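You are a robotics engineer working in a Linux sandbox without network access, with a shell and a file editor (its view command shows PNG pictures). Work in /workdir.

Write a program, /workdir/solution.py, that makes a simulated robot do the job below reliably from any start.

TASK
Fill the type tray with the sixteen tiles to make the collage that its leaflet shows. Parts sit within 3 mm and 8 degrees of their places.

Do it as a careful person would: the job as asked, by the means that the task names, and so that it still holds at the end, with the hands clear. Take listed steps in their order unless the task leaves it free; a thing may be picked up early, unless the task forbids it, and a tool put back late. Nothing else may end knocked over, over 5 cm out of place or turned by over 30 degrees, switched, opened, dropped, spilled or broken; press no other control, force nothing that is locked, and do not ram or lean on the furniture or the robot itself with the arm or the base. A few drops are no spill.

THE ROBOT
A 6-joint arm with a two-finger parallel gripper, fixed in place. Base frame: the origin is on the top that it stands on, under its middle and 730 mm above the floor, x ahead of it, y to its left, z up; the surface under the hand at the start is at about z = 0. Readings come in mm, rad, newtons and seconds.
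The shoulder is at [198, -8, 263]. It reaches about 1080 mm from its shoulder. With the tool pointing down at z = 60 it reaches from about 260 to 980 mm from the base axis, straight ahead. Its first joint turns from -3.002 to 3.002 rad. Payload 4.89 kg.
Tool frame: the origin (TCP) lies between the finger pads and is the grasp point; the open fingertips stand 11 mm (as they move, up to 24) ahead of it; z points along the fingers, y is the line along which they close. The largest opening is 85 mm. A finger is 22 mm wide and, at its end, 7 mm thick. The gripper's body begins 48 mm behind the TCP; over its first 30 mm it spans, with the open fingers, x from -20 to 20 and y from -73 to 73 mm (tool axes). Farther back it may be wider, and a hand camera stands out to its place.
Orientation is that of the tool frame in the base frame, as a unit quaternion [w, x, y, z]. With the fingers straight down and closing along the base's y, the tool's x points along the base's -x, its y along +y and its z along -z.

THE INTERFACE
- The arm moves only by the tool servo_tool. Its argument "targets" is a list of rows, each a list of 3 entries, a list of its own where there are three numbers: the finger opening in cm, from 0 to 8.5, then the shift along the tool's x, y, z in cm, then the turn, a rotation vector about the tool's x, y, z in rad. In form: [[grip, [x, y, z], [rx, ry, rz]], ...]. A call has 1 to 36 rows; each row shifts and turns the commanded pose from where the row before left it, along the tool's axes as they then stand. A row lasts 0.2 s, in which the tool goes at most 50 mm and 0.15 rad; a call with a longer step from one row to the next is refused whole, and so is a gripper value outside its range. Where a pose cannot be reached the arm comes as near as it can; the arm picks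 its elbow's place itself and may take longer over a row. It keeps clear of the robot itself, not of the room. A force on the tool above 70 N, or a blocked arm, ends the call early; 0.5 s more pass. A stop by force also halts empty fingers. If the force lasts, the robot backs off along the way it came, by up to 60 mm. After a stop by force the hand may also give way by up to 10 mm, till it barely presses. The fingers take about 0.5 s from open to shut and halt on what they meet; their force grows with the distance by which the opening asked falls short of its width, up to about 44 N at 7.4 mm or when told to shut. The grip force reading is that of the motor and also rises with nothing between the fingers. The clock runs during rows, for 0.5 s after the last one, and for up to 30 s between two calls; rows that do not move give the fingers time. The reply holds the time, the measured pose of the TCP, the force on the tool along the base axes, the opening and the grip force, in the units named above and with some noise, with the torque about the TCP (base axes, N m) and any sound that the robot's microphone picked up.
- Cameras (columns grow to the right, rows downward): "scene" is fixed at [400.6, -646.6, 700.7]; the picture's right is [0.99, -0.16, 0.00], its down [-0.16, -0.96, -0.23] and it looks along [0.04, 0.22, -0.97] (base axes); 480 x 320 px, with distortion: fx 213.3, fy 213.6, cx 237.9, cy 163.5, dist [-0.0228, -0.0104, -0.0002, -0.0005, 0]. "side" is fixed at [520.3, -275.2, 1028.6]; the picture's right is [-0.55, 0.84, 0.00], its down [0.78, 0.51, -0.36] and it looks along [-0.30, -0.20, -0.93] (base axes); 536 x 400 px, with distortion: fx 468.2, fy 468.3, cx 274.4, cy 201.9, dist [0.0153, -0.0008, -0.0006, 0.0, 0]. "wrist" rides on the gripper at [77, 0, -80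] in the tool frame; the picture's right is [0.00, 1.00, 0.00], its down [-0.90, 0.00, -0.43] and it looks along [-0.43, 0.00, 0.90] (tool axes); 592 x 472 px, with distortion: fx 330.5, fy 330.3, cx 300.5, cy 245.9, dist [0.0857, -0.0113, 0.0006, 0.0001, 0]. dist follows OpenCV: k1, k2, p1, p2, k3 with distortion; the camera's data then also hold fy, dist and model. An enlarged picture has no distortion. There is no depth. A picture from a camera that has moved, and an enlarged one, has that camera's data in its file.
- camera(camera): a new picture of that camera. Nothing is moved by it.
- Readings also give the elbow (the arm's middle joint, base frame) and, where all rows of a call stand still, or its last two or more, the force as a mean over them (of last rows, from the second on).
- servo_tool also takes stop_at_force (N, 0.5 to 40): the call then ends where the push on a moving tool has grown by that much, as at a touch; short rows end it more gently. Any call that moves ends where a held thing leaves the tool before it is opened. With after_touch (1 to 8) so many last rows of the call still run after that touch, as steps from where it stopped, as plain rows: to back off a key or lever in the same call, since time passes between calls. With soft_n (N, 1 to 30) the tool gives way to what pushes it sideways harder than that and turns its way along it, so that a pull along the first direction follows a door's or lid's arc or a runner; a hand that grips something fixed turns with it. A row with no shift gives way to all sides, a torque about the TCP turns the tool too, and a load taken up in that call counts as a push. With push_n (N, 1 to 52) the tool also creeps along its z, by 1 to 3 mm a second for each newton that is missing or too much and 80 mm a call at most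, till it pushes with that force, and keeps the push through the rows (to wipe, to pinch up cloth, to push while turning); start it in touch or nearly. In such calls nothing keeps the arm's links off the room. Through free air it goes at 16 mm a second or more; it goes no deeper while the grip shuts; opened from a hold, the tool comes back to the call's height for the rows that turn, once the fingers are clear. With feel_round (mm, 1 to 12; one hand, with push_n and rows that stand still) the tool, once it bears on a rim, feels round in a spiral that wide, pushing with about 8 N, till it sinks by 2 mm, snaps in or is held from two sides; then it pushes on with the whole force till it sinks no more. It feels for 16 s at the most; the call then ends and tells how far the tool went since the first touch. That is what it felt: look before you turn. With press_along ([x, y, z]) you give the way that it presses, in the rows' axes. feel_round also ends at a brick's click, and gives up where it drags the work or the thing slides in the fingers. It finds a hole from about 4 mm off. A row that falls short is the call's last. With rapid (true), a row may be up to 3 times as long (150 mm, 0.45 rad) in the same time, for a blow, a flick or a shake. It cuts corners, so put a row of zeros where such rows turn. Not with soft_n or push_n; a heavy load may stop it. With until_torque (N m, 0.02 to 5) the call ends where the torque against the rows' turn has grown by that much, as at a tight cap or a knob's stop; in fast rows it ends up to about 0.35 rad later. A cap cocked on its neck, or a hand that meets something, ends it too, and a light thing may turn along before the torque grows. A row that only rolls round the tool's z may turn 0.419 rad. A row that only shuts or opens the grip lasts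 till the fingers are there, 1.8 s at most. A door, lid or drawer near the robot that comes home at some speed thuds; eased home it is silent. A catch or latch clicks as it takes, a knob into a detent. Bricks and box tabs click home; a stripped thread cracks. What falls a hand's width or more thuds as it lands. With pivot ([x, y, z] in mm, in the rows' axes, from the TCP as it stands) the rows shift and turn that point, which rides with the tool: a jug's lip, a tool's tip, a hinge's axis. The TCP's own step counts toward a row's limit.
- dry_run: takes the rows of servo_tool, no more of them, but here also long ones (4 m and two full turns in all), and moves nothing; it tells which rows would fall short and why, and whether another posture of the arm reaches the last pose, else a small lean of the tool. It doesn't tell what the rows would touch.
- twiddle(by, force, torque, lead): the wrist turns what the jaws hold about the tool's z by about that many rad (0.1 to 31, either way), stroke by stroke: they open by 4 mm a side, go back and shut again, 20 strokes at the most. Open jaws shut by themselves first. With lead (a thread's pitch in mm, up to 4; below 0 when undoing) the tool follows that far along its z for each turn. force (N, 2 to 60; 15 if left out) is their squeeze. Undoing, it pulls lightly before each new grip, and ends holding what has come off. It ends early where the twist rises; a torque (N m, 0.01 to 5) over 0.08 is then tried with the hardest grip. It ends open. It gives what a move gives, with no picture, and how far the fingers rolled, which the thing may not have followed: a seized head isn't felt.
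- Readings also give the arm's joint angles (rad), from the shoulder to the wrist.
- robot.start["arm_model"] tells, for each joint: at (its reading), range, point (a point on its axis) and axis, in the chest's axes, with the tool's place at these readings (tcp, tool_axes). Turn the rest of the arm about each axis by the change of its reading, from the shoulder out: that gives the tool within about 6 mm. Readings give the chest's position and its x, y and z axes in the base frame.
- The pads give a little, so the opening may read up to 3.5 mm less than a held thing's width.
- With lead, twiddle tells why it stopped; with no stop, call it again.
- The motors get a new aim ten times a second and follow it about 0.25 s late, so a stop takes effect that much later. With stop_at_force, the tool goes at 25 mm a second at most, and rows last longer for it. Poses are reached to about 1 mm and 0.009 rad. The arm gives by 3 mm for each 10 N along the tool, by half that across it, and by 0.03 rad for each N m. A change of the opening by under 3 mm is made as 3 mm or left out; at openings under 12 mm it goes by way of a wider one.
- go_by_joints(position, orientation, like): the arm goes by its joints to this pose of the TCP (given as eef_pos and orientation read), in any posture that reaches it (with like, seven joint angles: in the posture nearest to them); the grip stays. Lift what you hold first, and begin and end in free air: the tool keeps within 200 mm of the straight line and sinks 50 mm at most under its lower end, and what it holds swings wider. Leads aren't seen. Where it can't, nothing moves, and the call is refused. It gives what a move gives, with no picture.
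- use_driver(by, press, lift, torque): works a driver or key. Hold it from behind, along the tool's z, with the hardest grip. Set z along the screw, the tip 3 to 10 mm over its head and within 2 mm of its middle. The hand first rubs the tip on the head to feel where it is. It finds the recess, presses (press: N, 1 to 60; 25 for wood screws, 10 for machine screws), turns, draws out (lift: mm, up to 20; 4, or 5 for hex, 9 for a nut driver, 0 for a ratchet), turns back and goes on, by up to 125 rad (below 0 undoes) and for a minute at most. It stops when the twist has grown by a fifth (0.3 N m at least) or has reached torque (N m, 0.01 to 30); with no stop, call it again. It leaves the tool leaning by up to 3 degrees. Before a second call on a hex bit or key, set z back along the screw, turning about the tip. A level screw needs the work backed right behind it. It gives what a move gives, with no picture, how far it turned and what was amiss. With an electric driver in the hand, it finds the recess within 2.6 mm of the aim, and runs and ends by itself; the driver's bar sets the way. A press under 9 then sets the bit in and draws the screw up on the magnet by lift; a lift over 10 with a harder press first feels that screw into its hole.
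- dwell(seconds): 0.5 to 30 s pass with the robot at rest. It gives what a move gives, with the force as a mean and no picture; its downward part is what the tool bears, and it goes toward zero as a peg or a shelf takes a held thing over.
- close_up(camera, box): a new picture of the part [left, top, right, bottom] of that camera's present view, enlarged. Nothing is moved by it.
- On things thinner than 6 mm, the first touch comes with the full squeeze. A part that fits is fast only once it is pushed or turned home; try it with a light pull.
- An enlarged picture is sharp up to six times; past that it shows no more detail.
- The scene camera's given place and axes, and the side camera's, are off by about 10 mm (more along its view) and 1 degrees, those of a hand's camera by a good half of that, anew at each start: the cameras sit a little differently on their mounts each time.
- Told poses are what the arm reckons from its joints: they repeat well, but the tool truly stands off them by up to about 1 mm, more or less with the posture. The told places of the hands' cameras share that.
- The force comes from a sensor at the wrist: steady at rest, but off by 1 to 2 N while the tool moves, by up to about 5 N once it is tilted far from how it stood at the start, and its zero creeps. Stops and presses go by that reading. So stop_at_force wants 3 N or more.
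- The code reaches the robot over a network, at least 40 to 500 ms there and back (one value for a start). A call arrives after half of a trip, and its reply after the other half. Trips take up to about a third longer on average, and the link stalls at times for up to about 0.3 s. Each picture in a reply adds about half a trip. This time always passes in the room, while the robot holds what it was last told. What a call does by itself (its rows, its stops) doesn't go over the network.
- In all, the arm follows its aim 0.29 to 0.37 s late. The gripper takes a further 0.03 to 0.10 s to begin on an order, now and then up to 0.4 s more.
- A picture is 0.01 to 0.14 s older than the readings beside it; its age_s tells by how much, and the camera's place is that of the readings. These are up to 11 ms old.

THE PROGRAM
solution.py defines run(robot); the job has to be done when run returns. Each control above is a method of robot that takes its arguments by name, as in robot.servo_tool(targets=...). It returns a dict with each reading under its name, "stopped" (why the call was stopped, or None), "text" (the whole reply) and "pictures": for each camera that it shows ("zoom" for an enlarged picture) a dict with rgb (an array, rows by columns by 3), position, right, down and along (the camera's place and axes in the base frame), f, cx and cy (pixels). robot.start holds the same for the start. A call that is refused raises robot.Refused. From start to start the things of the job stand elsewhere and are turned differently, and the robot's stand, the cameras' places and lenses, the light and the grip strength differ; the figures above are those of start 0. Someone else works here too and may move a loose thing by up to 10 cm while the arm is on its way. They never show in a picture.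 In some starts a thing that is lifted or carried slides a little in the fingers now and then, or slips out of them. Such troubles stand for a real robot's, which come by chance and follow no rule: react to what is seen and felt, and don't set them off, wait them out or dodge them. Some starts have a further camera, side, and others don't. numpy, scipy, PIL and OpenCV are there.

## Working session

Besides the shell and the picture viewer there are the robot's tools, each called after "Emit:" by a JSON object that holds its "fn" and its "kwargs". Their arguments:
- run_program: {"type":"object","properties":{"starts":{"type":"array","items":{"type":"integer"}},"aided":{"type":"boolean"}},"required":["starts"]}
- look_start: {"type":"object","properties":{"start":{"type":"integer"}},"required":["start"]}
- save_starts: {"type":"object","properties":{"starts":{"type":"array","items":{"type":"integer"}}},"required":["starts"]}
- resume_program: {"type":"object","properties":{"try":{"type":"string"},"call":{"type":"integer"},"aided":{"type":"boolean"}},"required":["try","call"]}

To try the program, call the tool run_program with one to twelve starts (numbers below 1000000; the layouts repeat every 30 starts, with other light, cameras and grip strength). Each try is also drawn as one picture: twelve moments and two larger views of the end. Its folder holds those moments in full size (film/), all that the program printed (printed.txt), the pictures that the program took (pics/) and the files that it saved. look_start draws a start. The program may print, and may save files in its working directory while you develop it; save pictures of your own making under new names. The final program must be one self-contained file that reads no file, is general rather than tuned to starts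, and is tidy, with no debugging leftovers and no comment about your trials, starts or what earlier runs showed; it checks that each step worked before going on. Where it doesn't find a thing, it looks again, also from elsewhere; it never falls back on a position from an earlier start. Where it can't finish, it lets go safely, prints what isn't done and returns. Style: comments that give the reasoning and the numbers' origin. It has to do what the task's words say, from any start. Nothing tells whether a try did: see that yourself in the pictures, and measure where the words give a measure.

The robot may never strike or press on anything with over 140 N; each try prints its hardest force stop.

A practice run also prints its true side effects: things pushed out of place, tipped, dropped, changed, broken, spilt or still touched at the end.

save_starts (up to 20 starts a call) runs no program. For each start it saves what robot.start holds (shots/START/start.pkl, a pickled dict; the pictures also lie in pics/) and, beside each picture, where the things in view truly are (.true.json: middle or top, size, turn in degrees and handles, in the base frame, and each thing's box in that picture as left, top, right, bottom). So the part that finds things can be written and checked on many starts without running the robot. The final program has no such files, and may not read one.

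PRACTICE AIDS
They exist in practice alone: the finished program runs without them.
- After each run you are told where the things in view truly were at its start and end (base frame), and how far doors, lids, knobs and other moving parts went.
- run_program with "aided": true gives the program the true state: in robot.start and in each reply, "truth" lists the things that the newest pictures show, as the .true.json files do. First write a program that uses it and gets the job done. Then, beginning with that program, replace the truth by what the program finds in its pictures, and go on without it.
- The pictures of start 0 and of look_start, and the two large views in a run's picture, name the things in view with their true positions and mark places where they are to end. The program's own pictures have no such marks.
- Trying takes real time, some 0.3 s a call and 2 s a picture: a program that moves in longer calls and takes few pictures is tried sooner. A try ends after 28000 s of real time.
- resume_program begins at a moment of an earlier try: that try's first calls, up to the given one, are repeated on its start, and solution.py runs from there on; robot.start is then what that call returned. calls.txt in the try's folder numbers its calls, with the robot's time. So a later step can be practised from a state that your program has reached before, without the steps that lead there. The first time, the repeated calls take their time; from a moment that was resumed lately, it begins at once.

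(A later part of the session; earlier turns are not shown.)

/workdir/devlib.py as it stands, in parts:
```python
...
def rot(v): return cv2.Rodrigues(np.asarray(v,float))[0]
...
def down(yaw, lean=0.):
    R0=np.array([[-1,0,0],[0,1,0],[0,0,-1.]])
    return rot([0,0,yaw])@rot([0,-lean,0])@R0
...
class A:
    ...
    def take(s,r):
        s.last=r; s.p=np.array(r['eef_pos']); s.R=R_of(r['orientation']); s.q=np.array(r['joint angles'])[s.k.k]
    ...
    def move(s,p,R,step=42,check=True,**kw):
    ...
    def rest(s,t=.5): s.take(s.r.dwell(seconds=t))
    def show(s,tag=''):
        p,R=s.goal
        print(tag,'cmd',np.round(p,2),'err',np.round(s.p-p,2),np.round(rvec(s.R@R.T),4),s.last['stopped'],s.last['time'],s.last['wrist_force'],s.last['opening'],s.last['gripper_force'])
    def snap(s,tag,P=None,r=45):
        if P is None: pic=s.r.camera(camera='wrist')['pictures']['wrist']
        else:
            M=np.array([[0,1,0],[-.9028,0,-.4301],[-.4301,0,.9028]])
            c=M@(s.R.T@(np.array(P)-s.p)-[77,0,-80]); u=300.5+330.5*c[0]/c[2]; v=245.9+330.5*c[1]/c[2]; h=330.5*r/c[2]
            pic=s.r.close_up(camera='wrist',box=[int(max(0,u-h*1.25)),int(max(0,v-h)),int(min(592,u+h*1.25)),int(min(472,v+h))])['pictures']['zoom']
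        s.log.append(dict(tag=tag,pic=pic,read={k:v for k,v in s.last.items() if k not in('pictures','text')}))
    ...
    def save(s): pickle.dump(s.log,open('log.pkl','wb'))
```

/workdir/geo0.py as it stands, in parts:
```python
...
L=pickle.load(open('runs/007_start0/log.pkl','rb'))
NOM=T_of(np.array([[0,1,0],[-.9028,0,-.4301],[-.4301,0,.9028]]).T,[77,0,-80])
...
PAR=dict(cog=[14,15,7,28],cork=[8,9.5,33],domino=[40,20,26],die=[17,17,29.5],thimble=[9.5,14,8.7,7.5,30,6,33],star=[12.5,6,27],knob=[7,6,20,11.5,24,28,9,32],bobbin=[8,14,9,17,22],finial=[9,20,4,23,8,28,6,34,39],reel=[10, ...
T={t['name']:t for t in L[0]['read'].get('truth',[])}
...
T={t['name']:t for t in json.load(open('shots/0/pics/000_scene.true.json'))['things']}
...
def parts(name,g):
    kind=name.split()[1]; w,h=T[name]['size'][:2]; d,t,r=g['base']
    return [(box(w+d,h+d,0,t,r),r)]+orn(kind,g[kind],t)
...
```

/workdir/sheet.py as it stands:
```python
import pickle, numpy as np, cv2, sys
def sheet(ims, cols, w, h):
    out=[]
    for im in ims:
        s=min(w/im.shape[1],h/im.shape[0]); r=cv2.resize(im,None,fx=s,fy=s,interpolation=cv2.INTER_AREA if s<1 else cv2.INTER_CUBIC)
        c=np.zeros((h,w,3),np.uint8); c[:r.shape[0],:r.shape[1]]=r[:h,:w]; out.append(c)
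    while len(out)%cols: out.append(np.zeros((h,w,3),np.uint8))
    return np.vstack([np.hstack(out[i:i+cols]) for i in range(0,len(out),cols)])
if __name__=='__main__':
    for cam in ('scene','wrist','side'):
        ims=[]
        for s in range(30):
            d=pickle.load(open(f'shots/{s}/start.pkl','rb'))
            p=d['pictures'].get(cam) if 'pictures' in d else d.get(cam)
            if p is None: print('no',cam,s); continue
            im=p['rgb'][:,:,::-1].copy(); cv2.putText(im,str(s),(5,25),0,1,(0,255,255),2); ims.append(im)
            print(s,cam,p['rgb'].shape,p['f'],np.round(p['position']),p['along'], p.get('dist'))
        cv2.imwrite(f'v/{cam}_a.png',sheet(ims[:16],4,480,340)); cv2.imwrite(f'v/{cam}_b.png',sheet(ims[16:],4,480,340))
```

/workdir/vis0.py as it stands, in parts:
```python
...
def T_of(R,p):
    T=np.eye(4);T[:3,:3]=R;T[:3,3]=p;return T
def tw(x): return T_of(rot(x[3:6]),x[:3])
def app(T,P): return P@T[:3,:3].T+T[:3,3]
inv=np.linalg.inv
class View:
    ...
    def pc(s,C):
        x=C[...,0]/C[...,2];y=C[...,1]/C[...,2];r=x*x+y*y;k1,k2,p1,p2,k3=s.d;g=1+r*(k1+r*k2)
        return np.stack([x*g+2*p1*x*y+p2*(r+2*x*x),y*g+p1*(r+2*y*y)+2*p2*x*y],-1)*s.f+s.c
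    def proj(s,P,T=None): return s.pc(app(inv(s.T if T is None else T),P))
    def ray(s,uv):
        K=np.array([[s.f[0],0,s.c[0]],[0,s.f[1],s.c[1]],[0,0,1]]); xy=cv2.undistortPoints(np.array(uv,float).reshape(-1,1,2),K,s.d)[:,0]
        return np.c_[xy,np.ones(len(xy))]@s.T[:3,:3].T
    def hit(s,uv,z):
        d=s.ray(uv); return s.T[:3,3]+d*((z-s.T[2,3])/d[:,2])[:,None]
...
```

View /workdir/v/a.png

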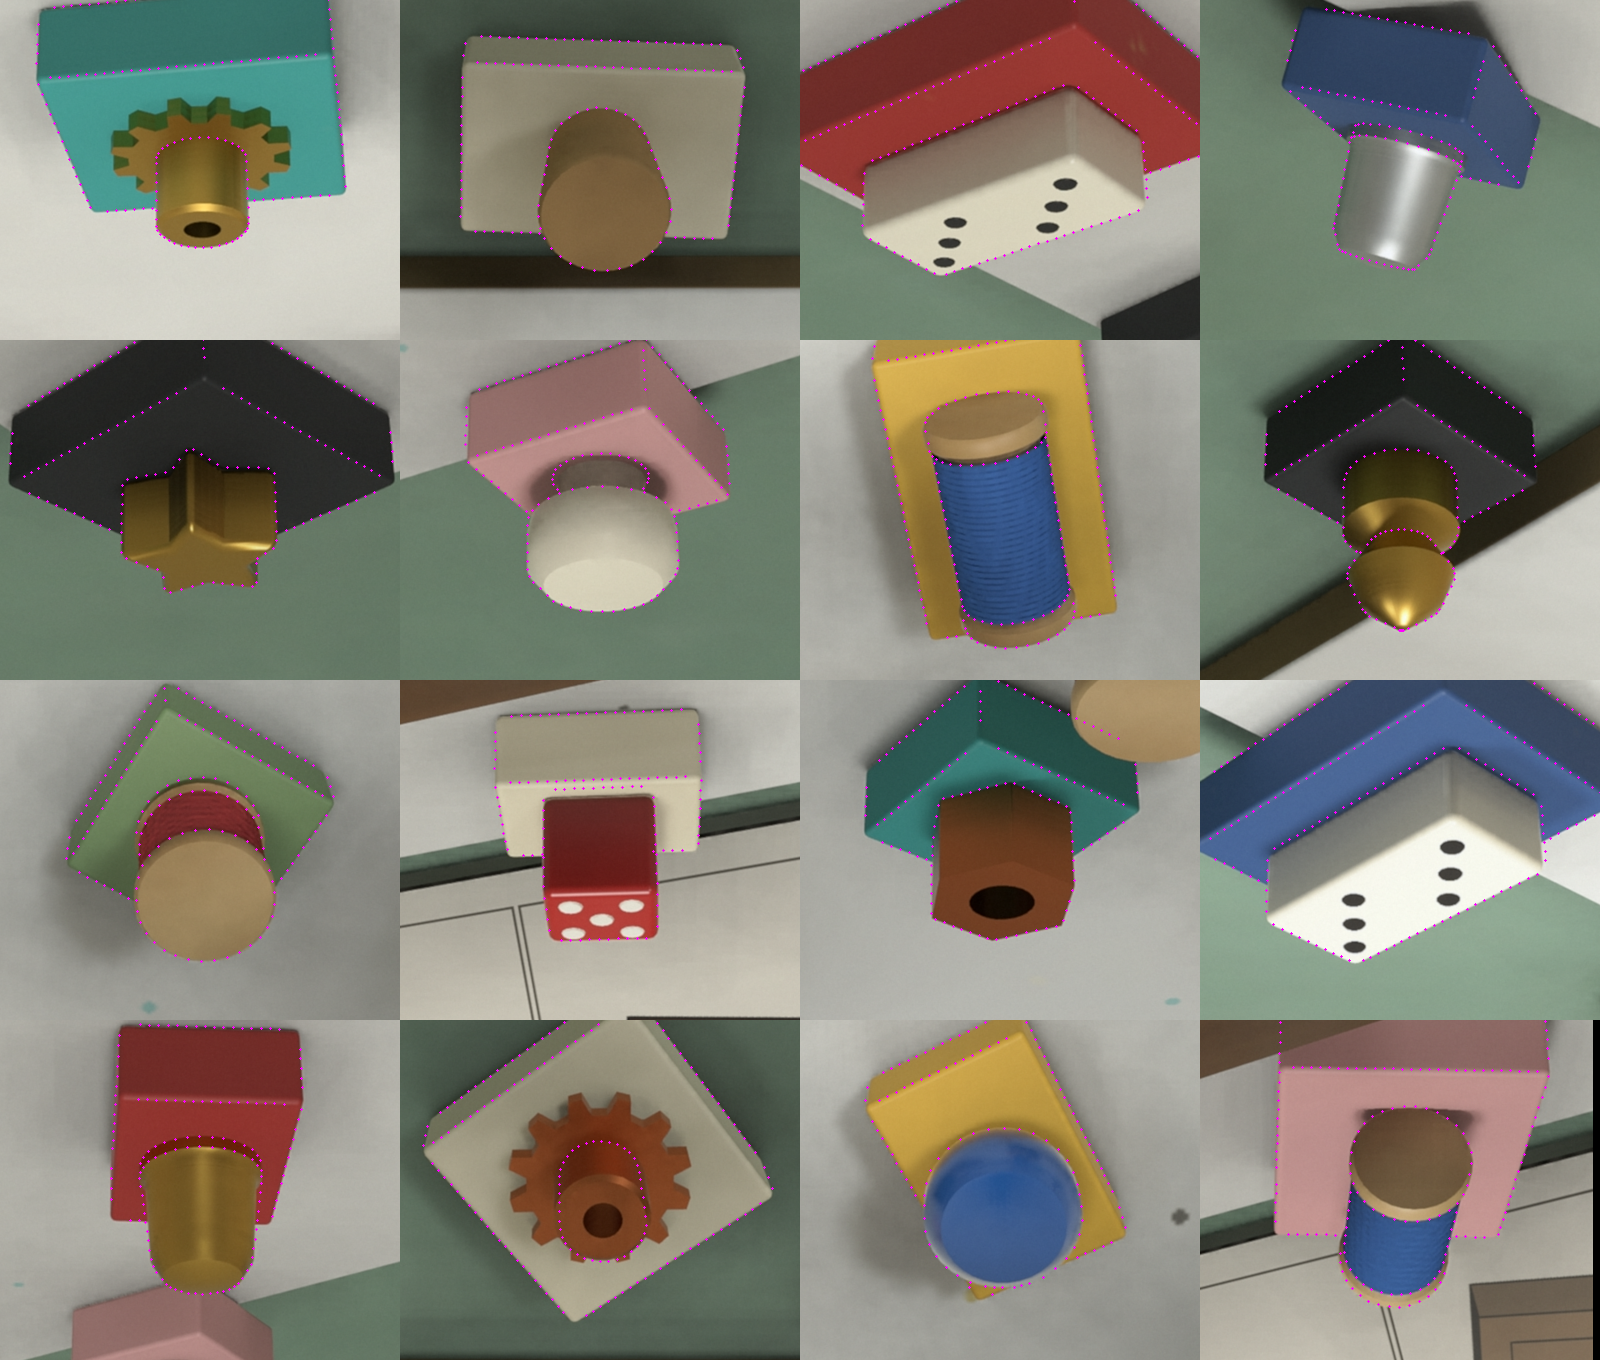

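```bash
cd /workdir; cat > col0.py <<'E'
from geo0 import *
import glob
def feat(rgb):
    l=np.log(np.asarray(rgb,float)+4); return np.stack([l[...,0]-l[...,1],l[...,2]-l[...,1],l.mean(-1)],-1)
g={k:np.array(v,float) for k,v in PAR.items()}; g['base']=np.array([0,12,.4])
res=pickle.load(open('poses0.pkl','rb')); X=np.array([-8.28,-1.355,8.2,-.007,-.004,-.004])
v=View(L[1]['pic'],.5); w=feat(np.median(v.rgb[100:130,50:500].reshape(-1,3),0)); print('white',w)
for name,W in res.items():
    acc={}
    for l in [l for l in L if l['tag']==name]:
        v=View(l['pic'],.5); v.T=T_of(v.told[:3,:3],np.array(l['read']['eef_pos'])+v.told[:3,:3]@NOM[:3,:3].T@NOM[:3,3])@tw(X)
        ps=parts(name,g); M=inv(v.T)@W; cam=inv(M)[:3,3]; lab=np.full(v.img.shape[:2],255,np.uint8)
        for i in sorted(range(len(ps)),key=lambda i:(-round(abs(ps[i][0][:,2].mean()-cam[2])),-np.linalg.norm(ps[i][0].mean(0)-cam))):
            cv2.fillConvexPoly(lab,cv2.convexHull(v.pc(app(M,ps[i][0])).round().astype(np.int32)),i)
        F=feat(cv2.blur(v.rgb,(3,3)))-w
        for i in range(len(ps)):
            k=i if i==0 or (i<3 and name.split()[1] in('bobbin','reel')) else 1
            acc.setdefault(k,[]).append(F[cv2.erode((lab==i).astype(np.uint8),np.ones((11,11)))>0])
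    print(name.ljust(20),*[f"| {np.median(np.vstack(a),0)} {(np.diff(np.percentile(np.vstack(a),[10,90],axis=0),axis=0)[0]/2.56)}" for a in acc.values() if sum(map(len,a))])
for s in range(30):
    d=pickle.load(open(f'shots/{s}/start.pkl','rb')); o=[]
    for cam in ('wrist','scene'):
        v=View(d['pictures'][cam],.5); tr=[t for f in glob.glob(f'shots/{s}/pics/*true.json') for t in json.load(open(f))['things'] if t['name']=='type tray'][0]
        Tt=T_of(rot([0,0,np.radians(tr['yaw'])]),tr['centre'])
        def samp(P):
            u=v.proj(app(Tt,P)).round().astype(int); k=(u[:,0]>0)&(u[:,1]>0)&(u[:,0]<v.rgb.shape[1])&(u[:,1]<v.rgb.shape[0]*(.65 if cam=='wrist' else 1)); return feat(v.rgb[u[k,1],u[k,0]]).reshape(-1,3)
        gr=np.random.uniform(-1,1,(3000,3))*[1,1,0]
        F=samp((gr*[170,120,0]-[0,0,13])[(np.abs(gr[:,0])>.85)|(np.abs(gr[:,1])>.85)]); wh=np.median(F[F[:,2]>np.percentile(F[:,2],40)],0) if len(F)>10 else np.zeros(3)
        F=samp(gr*[110,60,0]); br=np.median(F,0)-wh if len(F) else 0
        F=samp(gr*[500,500,0]-[0,0,25])-wh; gn=np.median(F[(F[:,0]<-.12)&(F[:,1]<0)],0)
        o+=[wh,gn,br]
    if s%2==0: print(s,*o)
E
python3 col0.py 2>/dev/null
```

```text
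white [ 0.19 -0.26  4.55]
teal cog tile        | [-0.87  0.19 -0.05] [0.06 0.01 0.18] | [ 0.03 -0.53 -0.22] [0.35 0.35 0.32]
cream cork tile      | [-0.15  0.1   0.39] [0.01 0.02 0.15] | [ 0.03 -0.16  0.02] [0.01 0.01 0.15]
red domino tile      | [ 0.67  0.16 -0.32] [0.1  0.03 0.22] | [-0.15  0.13  0.34] [0.06 0.02 0.38]
blue thimble tile    | [-0.49  0.6  -0.28] [0.04 0.03 0.2 ] | [-0.21  0.19  0.24] [0.05 0.05 0.34]
black star tile      | [-0.21  0.21 -0.85] [0.01 0.02 0.2 ] | [ 0.05 -0.57 -0.65] [0.09 0.28 0.51]
pink knob tile       | [0.09 0.21 0.24] [0.02 0.01 0.22] | [-0.16  0.13  0.59] [0.01 0.02 0.23]
yellow bobbin tile   | [ 0.02 -0.49  0.2 ] [0.02 0.05 0.25] | [-0.64  0.71 -0.17] [0.27 0.34 0.2 ] | [ 0.01 -0.12  0.13] [0.02 0.02 0.1 ]
black finial tile    | [-0.2   0.22 -0.65] [0.05 0.05 0.28] | [ 0.03 -0.56 -0.24] [0.07 0.17 0.4 ]
green reel tile      | [-0.35 -0.06  0.11] [0.01 0.02 0.13] | [-0.03 -0.08  0.29] [0.01 0.02 0.04] | [ 0.73  0.24 -0.39] [0.02 0.02 0.04]
cream die tile       | [-0.14  0.11  0.46] [0.01 0.02 0.15] | [ 0.74  0.15 -0.42] [0.42 0.03 0.45]
teal nut tile        | [-0.84  0.2  -0.09] [0.07 0.02 0.23] | [ 0.31 -0.27 -0.32] [0.31 0.14 0.62]
blue domino tile     | [-0.39  0.54  0.  ] [0.11 0.15 0.25] | [-0.18  0.19  0.67] [0.01 0.03 0.33]
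red thimble tile     | [ 0.68  0.16 -0.39] [0.08 0.02 0.16] | [ 0.06 -0.54 -0.14] [0.03 0.13 0.12]
cream cog tile       | [-0.15  0.11  0.45] [0.01 0.01 0.06] | [ 0.36 -0.29 -0.01] [0.25 0.2  0.3 ]
yellow knob tile     | [ 0.02 -0.51  0.21] [0.01 0.06 0.12] | [-0.55  0.67 -0.03] [0.2  0.1  0.18]
pink bobbin tile     | [0.07 0.23 0.43] [0.02 0.01 0.16] | [-0.63  0.71 -0.16] [0.28 0.31 0.17] | [-0.01 -0.07  0.15] [0.05 0.11 0.14]
0 [ 0.   -0.04  5.19] [-0.16 -0.1  -0.44] [ 0.24 -0.23 -0.97] [ 0.08 -0.1   5.39] [-0.16 -0.1  -0.39] [ 0.14 -0.1  -0.69]
2 [-0.  -0.   5.5] [-0.17 -0.11 -0.87] [ 0.18 -0.14 -0.77] [-0.07  0.05  5.4 ] [-0.17 -0.1  -0.55] [ 0.21 -0.18 -0.92]
4 [ 0.03 -0.07  5.3 ] [-0.17 -0.11 -0.63] [ 0.17 -0.13 -0.66] [ 0.   -0.05  5.43] [-0.16 -0.1  -0.53] [ 0.19 -0.16 -0.82]
6 [ 0.08 -0.1   5.22] [-0.16 -0.12 -0.69] [ 0.21 -0.17 -0.84] [ 0.   -0.04  5.3 ] [-0.17 -0.12 -0.54] [ 0.23 -0.22 -1.  ]
8 [ 0.08 -0.08  5.29] [-0.16 -0.11 -0.55] [ 0.26 -0.27 -0.75] [ 0.04 -0.08  5.23] [-0.16 -0.11 -0.44] [ 0.16 -0.11 -0.67]
10 [ 0.05 -0.08  5.19] [-0.16 -0.11 -0.56] 0 [ 0.02 -0.07  5.2 ] [-0.16 -0.11 -0.47] [ 0.14 -0.1  -0.71]
12 [ 0.   -0.07  5.3 ] [-0.15 -0.1  -0.49] 0 [ 0.   -0.06  5.36] [-0.16 -0.1  -0.6 ] [ 0.16 -0.11 -0.76]
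14 [ 0.06 -0.09  5.36] [-0.16 -0.11 -0.62] [ 0.23 -0.2  -0.83] [ 0.08 -0.1   5.29] [-0.16 -0.1  -0.5 ] [ 0.19 -0.15 -0.7 ]
16 [ 0.   -0.07  5.23] [-0.17 -0.11 -0.64] [ 0.16 -0.12 -0.67] [-0.04 -0.04  5.3 ] [-0.17 -0.12 -0.6 ] [ 0.18 -0.15 -0.73]
18 [-0.01 -0.01  5.34] [-0.16 -0.1  -0.65] [ 0.21 -0.17 -0.97] [ 0.02 -0.03  5.26] [-0.17 -0.1  -0.47] [ 0.24 -0.24 -1.15]
20 [ 0.06 -0.06  5.14] [-0.16 -0.11 -0.5 ] [ 0.24 -0.21 -0.78] [ 0.05 -0.04  5.37] [-0.16 -0.11 -0.5 ] [ 0.21 -0.17 -0.9 ]
22 [ 0.06 -0.04  5.16] [-0.17 -0.1  -0.53] [ 0.24 -0.26 -0.71] [ 0.   -0.01  5.24] [-0.17 -0.11 -0.56] [ 0.26 -0.26 -1.22]
24 [ 0.03 -0.04  5.02] [-0.17 -0.07 -0.38] 0 [ 0.   -0.02  5.46] [-0.16 -0.11 -0.61] [ 0.18 -0.13 -0.82]
26 [-0.12 -0.17  4.8 ] [nan nan nan] [ 0.4  -0.16 -0.72] [ 0.04 -0.08  5.07] [-0.16 -0.1  -0.42] [ 0.22 -0.19 -0.93]
28 [-0.07  0.04  5.34] [-0.16 -0.09 -0.51] [ 0.17 -0.19 -1.28] [-0.02  0.    5.45] [-0.17 -0.1  -0.49] [ 0.13 -0.08 -0.63]
```

```bash
cd /workdir; cat > fing0.py <<'E'
from geo0 import *
X=np.array([-8.28,-1.355,8.5,-.007,-.004,-.004])
ims=[]
for l in [l for l in L if l['tag']=='fingers'][:5]:
    v=View(l['pic'],.5); v.T=NOM@tw(X)
    y,z=np.meshgrid(np.arange(-70,70,.25),np.arange(-45,30,.25)); u=v.proj(np.stack([y*0+11,y,z],-1)).astype(np.float32)
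    im=cv2.remap(((v.rgb[:,:,::-1]/255.)**.5*255).astype(np.uint8),u[...,0],u[...,1],cv2.INTER_CUBIC)
    for k in range(0,560,40): cv2.line(im,(k,0),(k,299),(0,0,255) if k==280 else (0,160,160),1)
    for k in range(20,300,40): cv2.line(im,(0,k),(559,k),(0,0,255) if k==180 else (0,160,160),1)
    ims.append(im)
cv2.imwrite('v/a.png',sheet(ims,3,560,300))
V=[]
for l in [l for l in L if l['tag']=='room']:
    v=View(l['pic'],.5); v.T=T_of(v.told[:3,:3],np.array(l['read']['eef_pos'])+v.told[:3,:3]@NOM[:3,:3].T@NOM[:3,3])@tw(X); V.append(v)
print('board',V[0].hit([[434,89],[431,332]],12),V[2].hit([[1388-1184,92],[1390-1184,332]],12))
print('leaf foot',V[0].hit([[314,348]],0),V[2].hit([[1506-1184,349]],0),V[5].hit([[1340-1184,680-476],[1643-1184,679-476]],0))
def tri(*a):
    A=0;b=0
    for v,u in a:
        d=v.ray([u])[0]; d/=np.linalg.norm(d); Q=np.eye(3)-np.outer(d,d); A=A+Q; b=b+Q@v.T[:3,3]
    return np.linalg.solve(A,b)
print(tri((V[0],[314,348]),(V[4],[937-592,632-476]),(V[5],[1643-1184,679-476])))
v=V[5]; d=v.ray([[1679-1184,928-476]])[0]; print('top',v.T[:3,3]+d*(-270-v.T[1,3])/d[1]); 
print('plate',tri((V[0],[338,62]),(V[1],[1120-592,55])),tri((V[0],[338,76]),(V[1],[1106-592,72])), V[0].hit([[338,76],[590,70],[338,0]],0))
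print('wall',V[5].hit([[20,765-476],[570,765-476]],0),V[2].hit([[38,300]],0), 'leaf base',V[4].hit([[1097-592,629-476]],0))
E
python3 fing0.py
```

```text
board [[141.6  -82.3   12.  ]
 [468.73 -81.54  12.  ]] [[ 143.5  -819.74   12.  ]
 [ 469.66 -819.24   12.  ]]
leaf foot [[ 496.71 -240.26    0.  ]] [[ 497.12 -658.78    0.  ]] [[ 502.53 -664.37    0.  ]
 [ 497.5  -237.87    0.  ]]
[ 494.97 -240.44    4.22]
top [ 580.85 -270.    280.16]
plate [ 146.36 -218.82   93.25] [ 149.33 -215.86   66.68] [[ 116.91 -208.82    0.  ]
 [ 118.88  120.35    0.  ]
 [  19.09 -210.28    0.  ]]
wall [[ 700.59 -958.33    0.  ]
 [ 689.39   13.53   -0.  ]] [[  425.48 -1048.09     0.  ]] leaf base [[ 689.06 -242.38    0.  ]]
```

View /workdir/v/a.png

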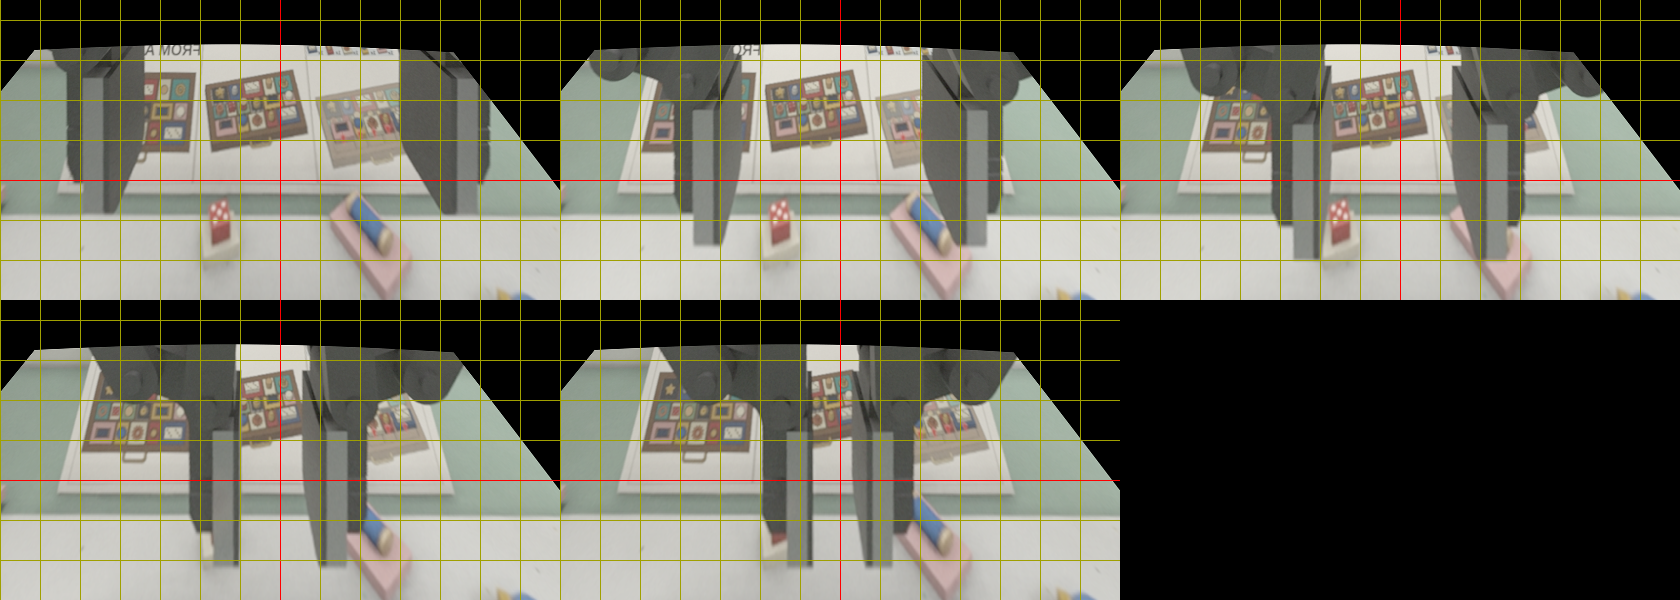

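```bash
cd /workdir; df -h . | tail -1; cat > chk.py <<'E'
from vis0 import *
import json,pickle,glob
from sheet import sheet
def load(f):
    d=json.load(open(f+'.json')); d['rgb']=cv2.imread(f+'.png')[:,:,::-1]; return d
for full,z in (('runs/004_start0/pics/004_wrist','runs/004_start0/pics/005_zoom'),('runs/004_start0/pics/004_wrist','runs/004_start0/pics/006_zoom')):
  for off in (0,.5):
    a=View(load(full),off); b=View(load(z),off); h,w=b.rgb.shape[:2]; u,v=np.meshgrid(np.arange(w),np.arange(h))
    C=np.dstack([(u-b.c[0])/b.f[0],(v-b.c[1])/b.f[1],u*0+1]); q=a.pc(C).astype(np.float32)
    A=cv2.remap(a.img[...,1],q[...,0],q[...,1],cv2.INTER_CUBIC); B=cv2.GaussianBlur(b.img[...,1],(0,0),b.f[0]/330*.8)
    M=np.eye(2,3,dtype=np.float32); cc,M=cv2.findTransformECC(A,B,M,cv2.MOTION_AFFINE,(3,100,1e-6),None,1); print(off,round(b.f[0]/330.5,2),round(cc,3),(M@[w/2,h/2,1]-[w/2,h/2]).round(2),M[0,0].round(5),M[1,1].round(5))
ims=[]
for s in range(30):
    d=pickle.load(open(f'shots/{s}/start.pkl','rb')); best=None
    if s in (1,7,26): Tb=T_of(rot([0,0,np.pi/4]),[0,0,0]); Tb[:3,3]=np.array([538,-99,0])-Tb[:3,:3]@[311,-450,0]
    else: Tb=np.eye(4)
    y,t=np.meshgrid(np.arange(-490,-690,-.85),np.arange(150,-10,-.85)); P=app(Tb,np.dstack([495+.3*t,y,.954*t]))
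    c=[]
    for cam in ('side','scene','wrist'):
        v=View(d['pictures'][cam],.5); u=v.proj(P).astype(np.float32); im=cv2.remap(v.rgb[:,:,::-1],u[...,0],u[...,1],cv2.INTER_CUBIC)
        area=cv2.contourArea(u[[0,0,-1,-1],[0,-1,-1,0]]); c.append((area*((im.max(2)>130).mean()>.42)*((im.max(2)==0).mean()<.1)*(cam!='wrist' or u[...,1].mean()<330),im))
    ims.append(max(c,key=lambda x:x[0])[1]); cv2.putText(ims[-1],str(s),(3,20),0,.7,(0,0,255),2)
cv2.imwrite('v/a.png',sheet(ims,8,236,189))
E
python3 chk.py
```

```text
/dev/vda        252G  1.7G   80G   2% /
0 1.52 0.857 [0.04 0.31] 0.99972 1.00001
0.5 1.52 0.855 [-0.2   0.07] 0.99968 0.99985
0 3.06 0.723 [1.02 1.  ] 0.99759 1.00279
0.5 3.06 0.727 [0.1  0.09] 0.99731 1.0025
```

View /workdir/v/a.png

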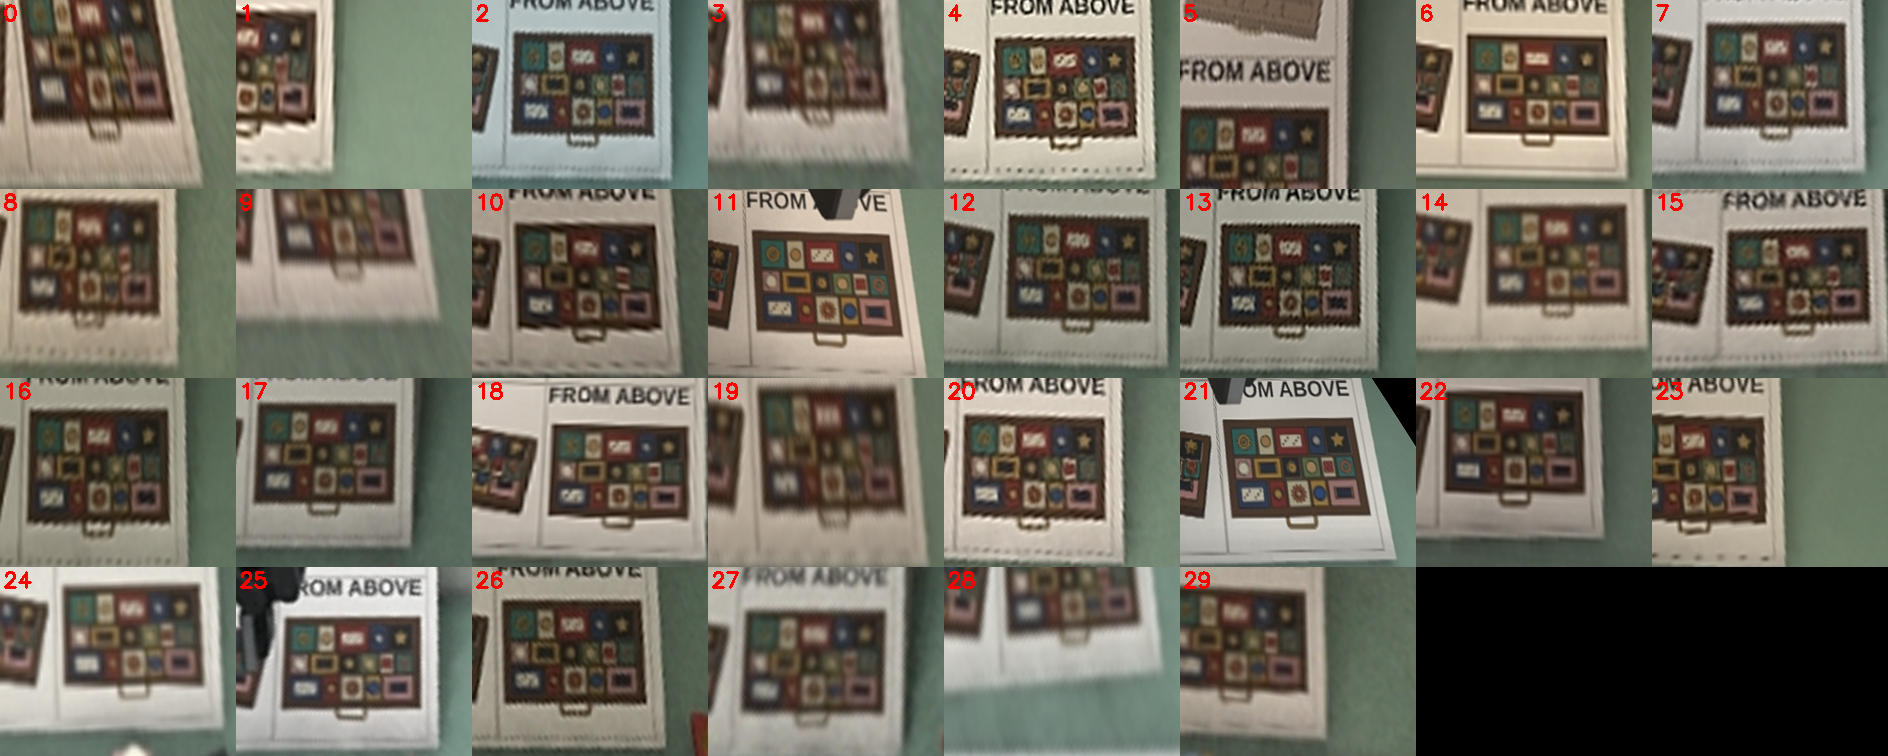

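```bash
cd /workdir; cat devlib.py > solution.py; cat >> solution.py <<'E'
def run(robot):
    a=A(robot); a.g=1.3
    a.move([330,-450,110],down(0)); a.rest()
    for ax in range(3):
        p0=a.p.copy(); out=[]
        for d in [.15]*9+[-.15]*9:
            s=[0,0,0]; s[ax]=d/10
            a.take(robot.servo_tool(targets=[[a.g,s,[0,0,0]]]+[[a.g,[0,0,0],[0,0,0]]]*2)); out.append(a.R.T@(a.p-p0))
        out=np.round(out,1)
        for k in range(3): print(ax,k,' '.join(map(str,out[:,k])))
    rng=np.random.default_rng(0); acc=np.zeros(3); p0=a.p.copy(); out=[]
    for i in range(12):
        t=np.r_[rng.uniform(-2,2,2),0]; s=(t-acc)/10; acc=t
        a.take(robot.servo_tool(targets=[[a.g,[s[0],s[1],-.8],[0,0,0]],[a.g,[0,0,.4],[0,0,0]],[a.g,[0,0,.4],[0,0,0]]]+[[a.g,[0,0,0],[0,0,0]]]*2)); out.append(a.R.T@(a.p-p0)-t)
    for k in range(3): print('rand',' '.join(map(str,np.round(out,1)[:,k])))
    for P in ([320,-450,37],[280,-370,37],[360,-520,37]): a.snap('z',P,45)
    a.snap('full')
    for xy,z in (((200,-520),12),((361,-450),27),((320,-332),37)):
        a.move([*xy,90],down(0)); a.move([*xy,z+32],down(0)); a.move([*xy,z+14],down(0),step=1,stop_at_force=3); a.rest(); a.show(); a.move([*xy,90],down(0))
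    a.g=6; a.move([200,-520,50],down(0)); a.move([200,-520,20],down(0),step=2.5,stop_at_force=3); a.rest(); a.show(); a.move([200,-520,120],down(0))
    a.save()
E
```

```text
(no output)
```

Emit:
{"fn": "run_program", "kwargs": {"starts": [0]}}

```text
start 0: the program ran to its end; ended at 154 s after 107 calls; force stops 0; side effects: none; picture: runs/008_start0/film.png
truly, at the start (base frame, mm): type tray middle [311.0, -450.0, 25.0], turned -90.0 degrees; teal cog tile middle [257.0, -623.0, 26.0], turned -33.0 degrees; cream cork tile middle [115.0, -430.0, 17.0], turned 178.0 degrees; red domino tile middle [328.0, -771.0, 25.0], turned 87.0 degrees; blue thimble tile middle [187.0, -832.0, 25.0], turned -129.0 degrees; black star tile middle [435.0, -791.0, 26.0], turned -79.0 degrees; pink knob tile middle [468.0, -720.0, 28.0], turned -91.0 degrees; yellow bobbin tile middle [322.0, -245.0, 27.0], turned 10.0 degrees; black finial tile middle [265.0, -55.0, 20.0], turned 176.0 degrees; green reel tile middle [348.0, -155.0, 30.0], turned 149.0 degrees; cream die tile middle [448.0, -483.0, 27.0], turned 162.0 degrees; teal nut tile middle [295.0, -178.0, 26.0], turned -176.0 degrees; blue domino tile middle [150.0, -305.0, 25.0], turned 176.0 degrees; red thimble tile middle [397.0, -670.0, 29.0], turned -126.0 degrees; cream cog tile middle [98.0, -495.0, 14.0], turned -53.0 degrees; yellow knob tile middle [394.0, -267.0, 28.0], turned 117.0 degrees
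truly, at the end (base frame, mm): type tray middle [311.0, -450.0, 25.0], turned -90.0 degrees; teal cog tile middle [257.0, -623.0, 26.0], turned -33.0 degrees; cream cork tile middle [115.0, -430.0, 17.0], turned 178.0 degrees; red domino tile middle [328.0, -771.0, 25.0], turned 87.0 degrees; blue thimble tile middle [187.0, -832.0, 25.0], turned -128.0 degrees; black star tile middle [435.0, -791.0, 26.0], turned -79.0 degrees; pink knob tile middle [468.0, -720.0, 28.0], turned -91.0 degrees; yellow bobbin tile middle [322.0, -245.0, 27.0], turned 10.0 degrees; black finial tile middle [265.0, -55.0, 20.0], turned 176.0 degrees; green reel tile middle [348.0, -155.0, 30.0], turned 149.0 degrees; cream die tile middle [448.0, -483.0, 27.0], turned 163.0 degrees; teal nut tile middle [295.0, -178.0, 26.0], turned -176.0 degrees; blue domino tile middle [150.0, -305.0, 25.0], turned 176.0 degrees; red thimble tile middle [397.0, -670.0, 29.0], turned -126.0 degrees; cream cog tile middle [98.0, -495.0, 14.0], turned -53.0 degrees; yellow knob tile middle [394.0, -267.0, 28.0], turned 117.0 degrees
0 0 0.0 0.0 0.0 0.0 0.0 0.0 0.0 0.0 0.7 0.8 0.7 0.8 0.7 0.8 -0.2 -0.1 -0.2 -0.2
0 1 0.0 0.0 0.0 0.0 0.0 0.0 0.0 0.0 -0.1 -0.1 -0.1 -0.1 -0.1 -0.1 -0.2 -0.2 -0.2 -0.2
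0 2 0.0 0.0 0.0 0.0 0.0 0.0 0.0 0.0 0.3 0.3 0.3 0.3 0.3 0.3 0.1 0.1 0.1 0.1
1 0 0.0 0.0 0.0 -0.2 -0.3 -0.3 -0.3 -0.3 -0.2 -0.3 -0.3 -0.2 -0.3 -0.3 -0.3 -0.3 -0.3 -0.3
1 1 0.0 0.0 0.0 0.6 0.6 0.6 0.6 0.6 0.6 0.6 0.6 0.6 0.6 0.6 0.6 0.6 0.6 0.6
1 2 0.0 0.0 0.0 0.1 0.1 0.1 0.1 0.1 0.1 0.1 0.1 0.1 0.1 0.1 0.1 0.1 0.1 0.1
2 0 0.1 0.0 0.0 0.0 0.1 0.0 -0.1 -0.1 -0.1 -0.1 -0.1 -0.1 -0.1 -0.2 -0.2 -0.2 -0.2 -0.2
2 1 0.0 0.0 0.0 0.0 0.0 0.0 0.0 0.0 0.0 0.0 0.0 0.0 0.0 -0.0 -0.0 -0.0 -0.0 -0.0
2 2 -0.0 0.0 0.0 0.0 -0.0 0.0 1.0 1.0 1.0 1.0 1.0 1.0 1.0 -0.1 -0.1 -0.1 -0.1 -0.1
rand 0.1 0.3 0.3 0.1 0.4 0.1 -0.0 0.2 0.6 0.1 0.2 0.2
rand -0.5 0.0 -0.4 -0.0 -0.1 -0.8 -0.7 -0.3 -0.2 -0.1 -0.4 -0.5
rand 0.0 0.2 0.1 0.2 -0.3 -0.2 -0.5 0.2 0.3 0.2 -0.2 -0.2
 cmd [ 200. -520.   26.] err [-0.5 -0.6 10.2] [ 0.004  0.    -0.006] stopped in row 10: the force on the tool changed by as much as was asked; the commanded pose now lies on the row's line, as far along as the tool got 121.7 [0.2, 0.4, 0.8] 12.5 0.2
 cmd [ 200. -520.   26.] err [-0.5 -0.6 10.2] [ 0.004  0.    -0.006] None 123.0 [0.3, 0.3, 0.6] 12.5 0.1
 cmd [ 361. -450.   41.] err [-0.6 -0.6  9.2] [ 0.002 -0.002  0.002] stopped in row 12: the force on the tool changed by as much as was asked; the commanded pose now lies on the row's line, as far along as the tool got 131.9 [0.1, -0.3, 0.6] 12.5 0.1
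 cmd [ 361. -450.   41.] err [-0.6 -0.6  9.2] [ 0.002 -0.002  0.002] None 133.3 [0.3, -0.5, 0.2] 12.5 0.2
 cmd [ 320. -332.   51.] err [-0.2  0.2  9.6] [ 0.004 -0.002  0.002] stopped in row 12: the force on the tool changed by as much as was asked; the commanded pose now lies on the row's line, as far along as the tool got 141.7 [0.2, 0.3, 1.3] 12.5 0.1
 cmd [ 320. -332.   51.] err [-0.2  0.2  9.6] [ 0.004 -0.002  0.002] None 142.9 [-0.2, 0.4, 0.7] 12.5 0.2
 cmd [ 200. -520.   20.] err [-0.3 -0.4 10.6] [-0.002  0.     0.   ] stopped in row 11: the force on the tool changed by as much as was asked; the commanded pose now lies on the row's line, as far along as the tool got 150.4 [-0.5, -0.3, 0.8] 60.8 0.0
 cmd [ 200. -520.   20.] err [-0.3 -0.4 10.6] [-0.002  0.     0.   ] None 151.7 [-0.2, -0.2, 0.6] 60.8 0.1
```

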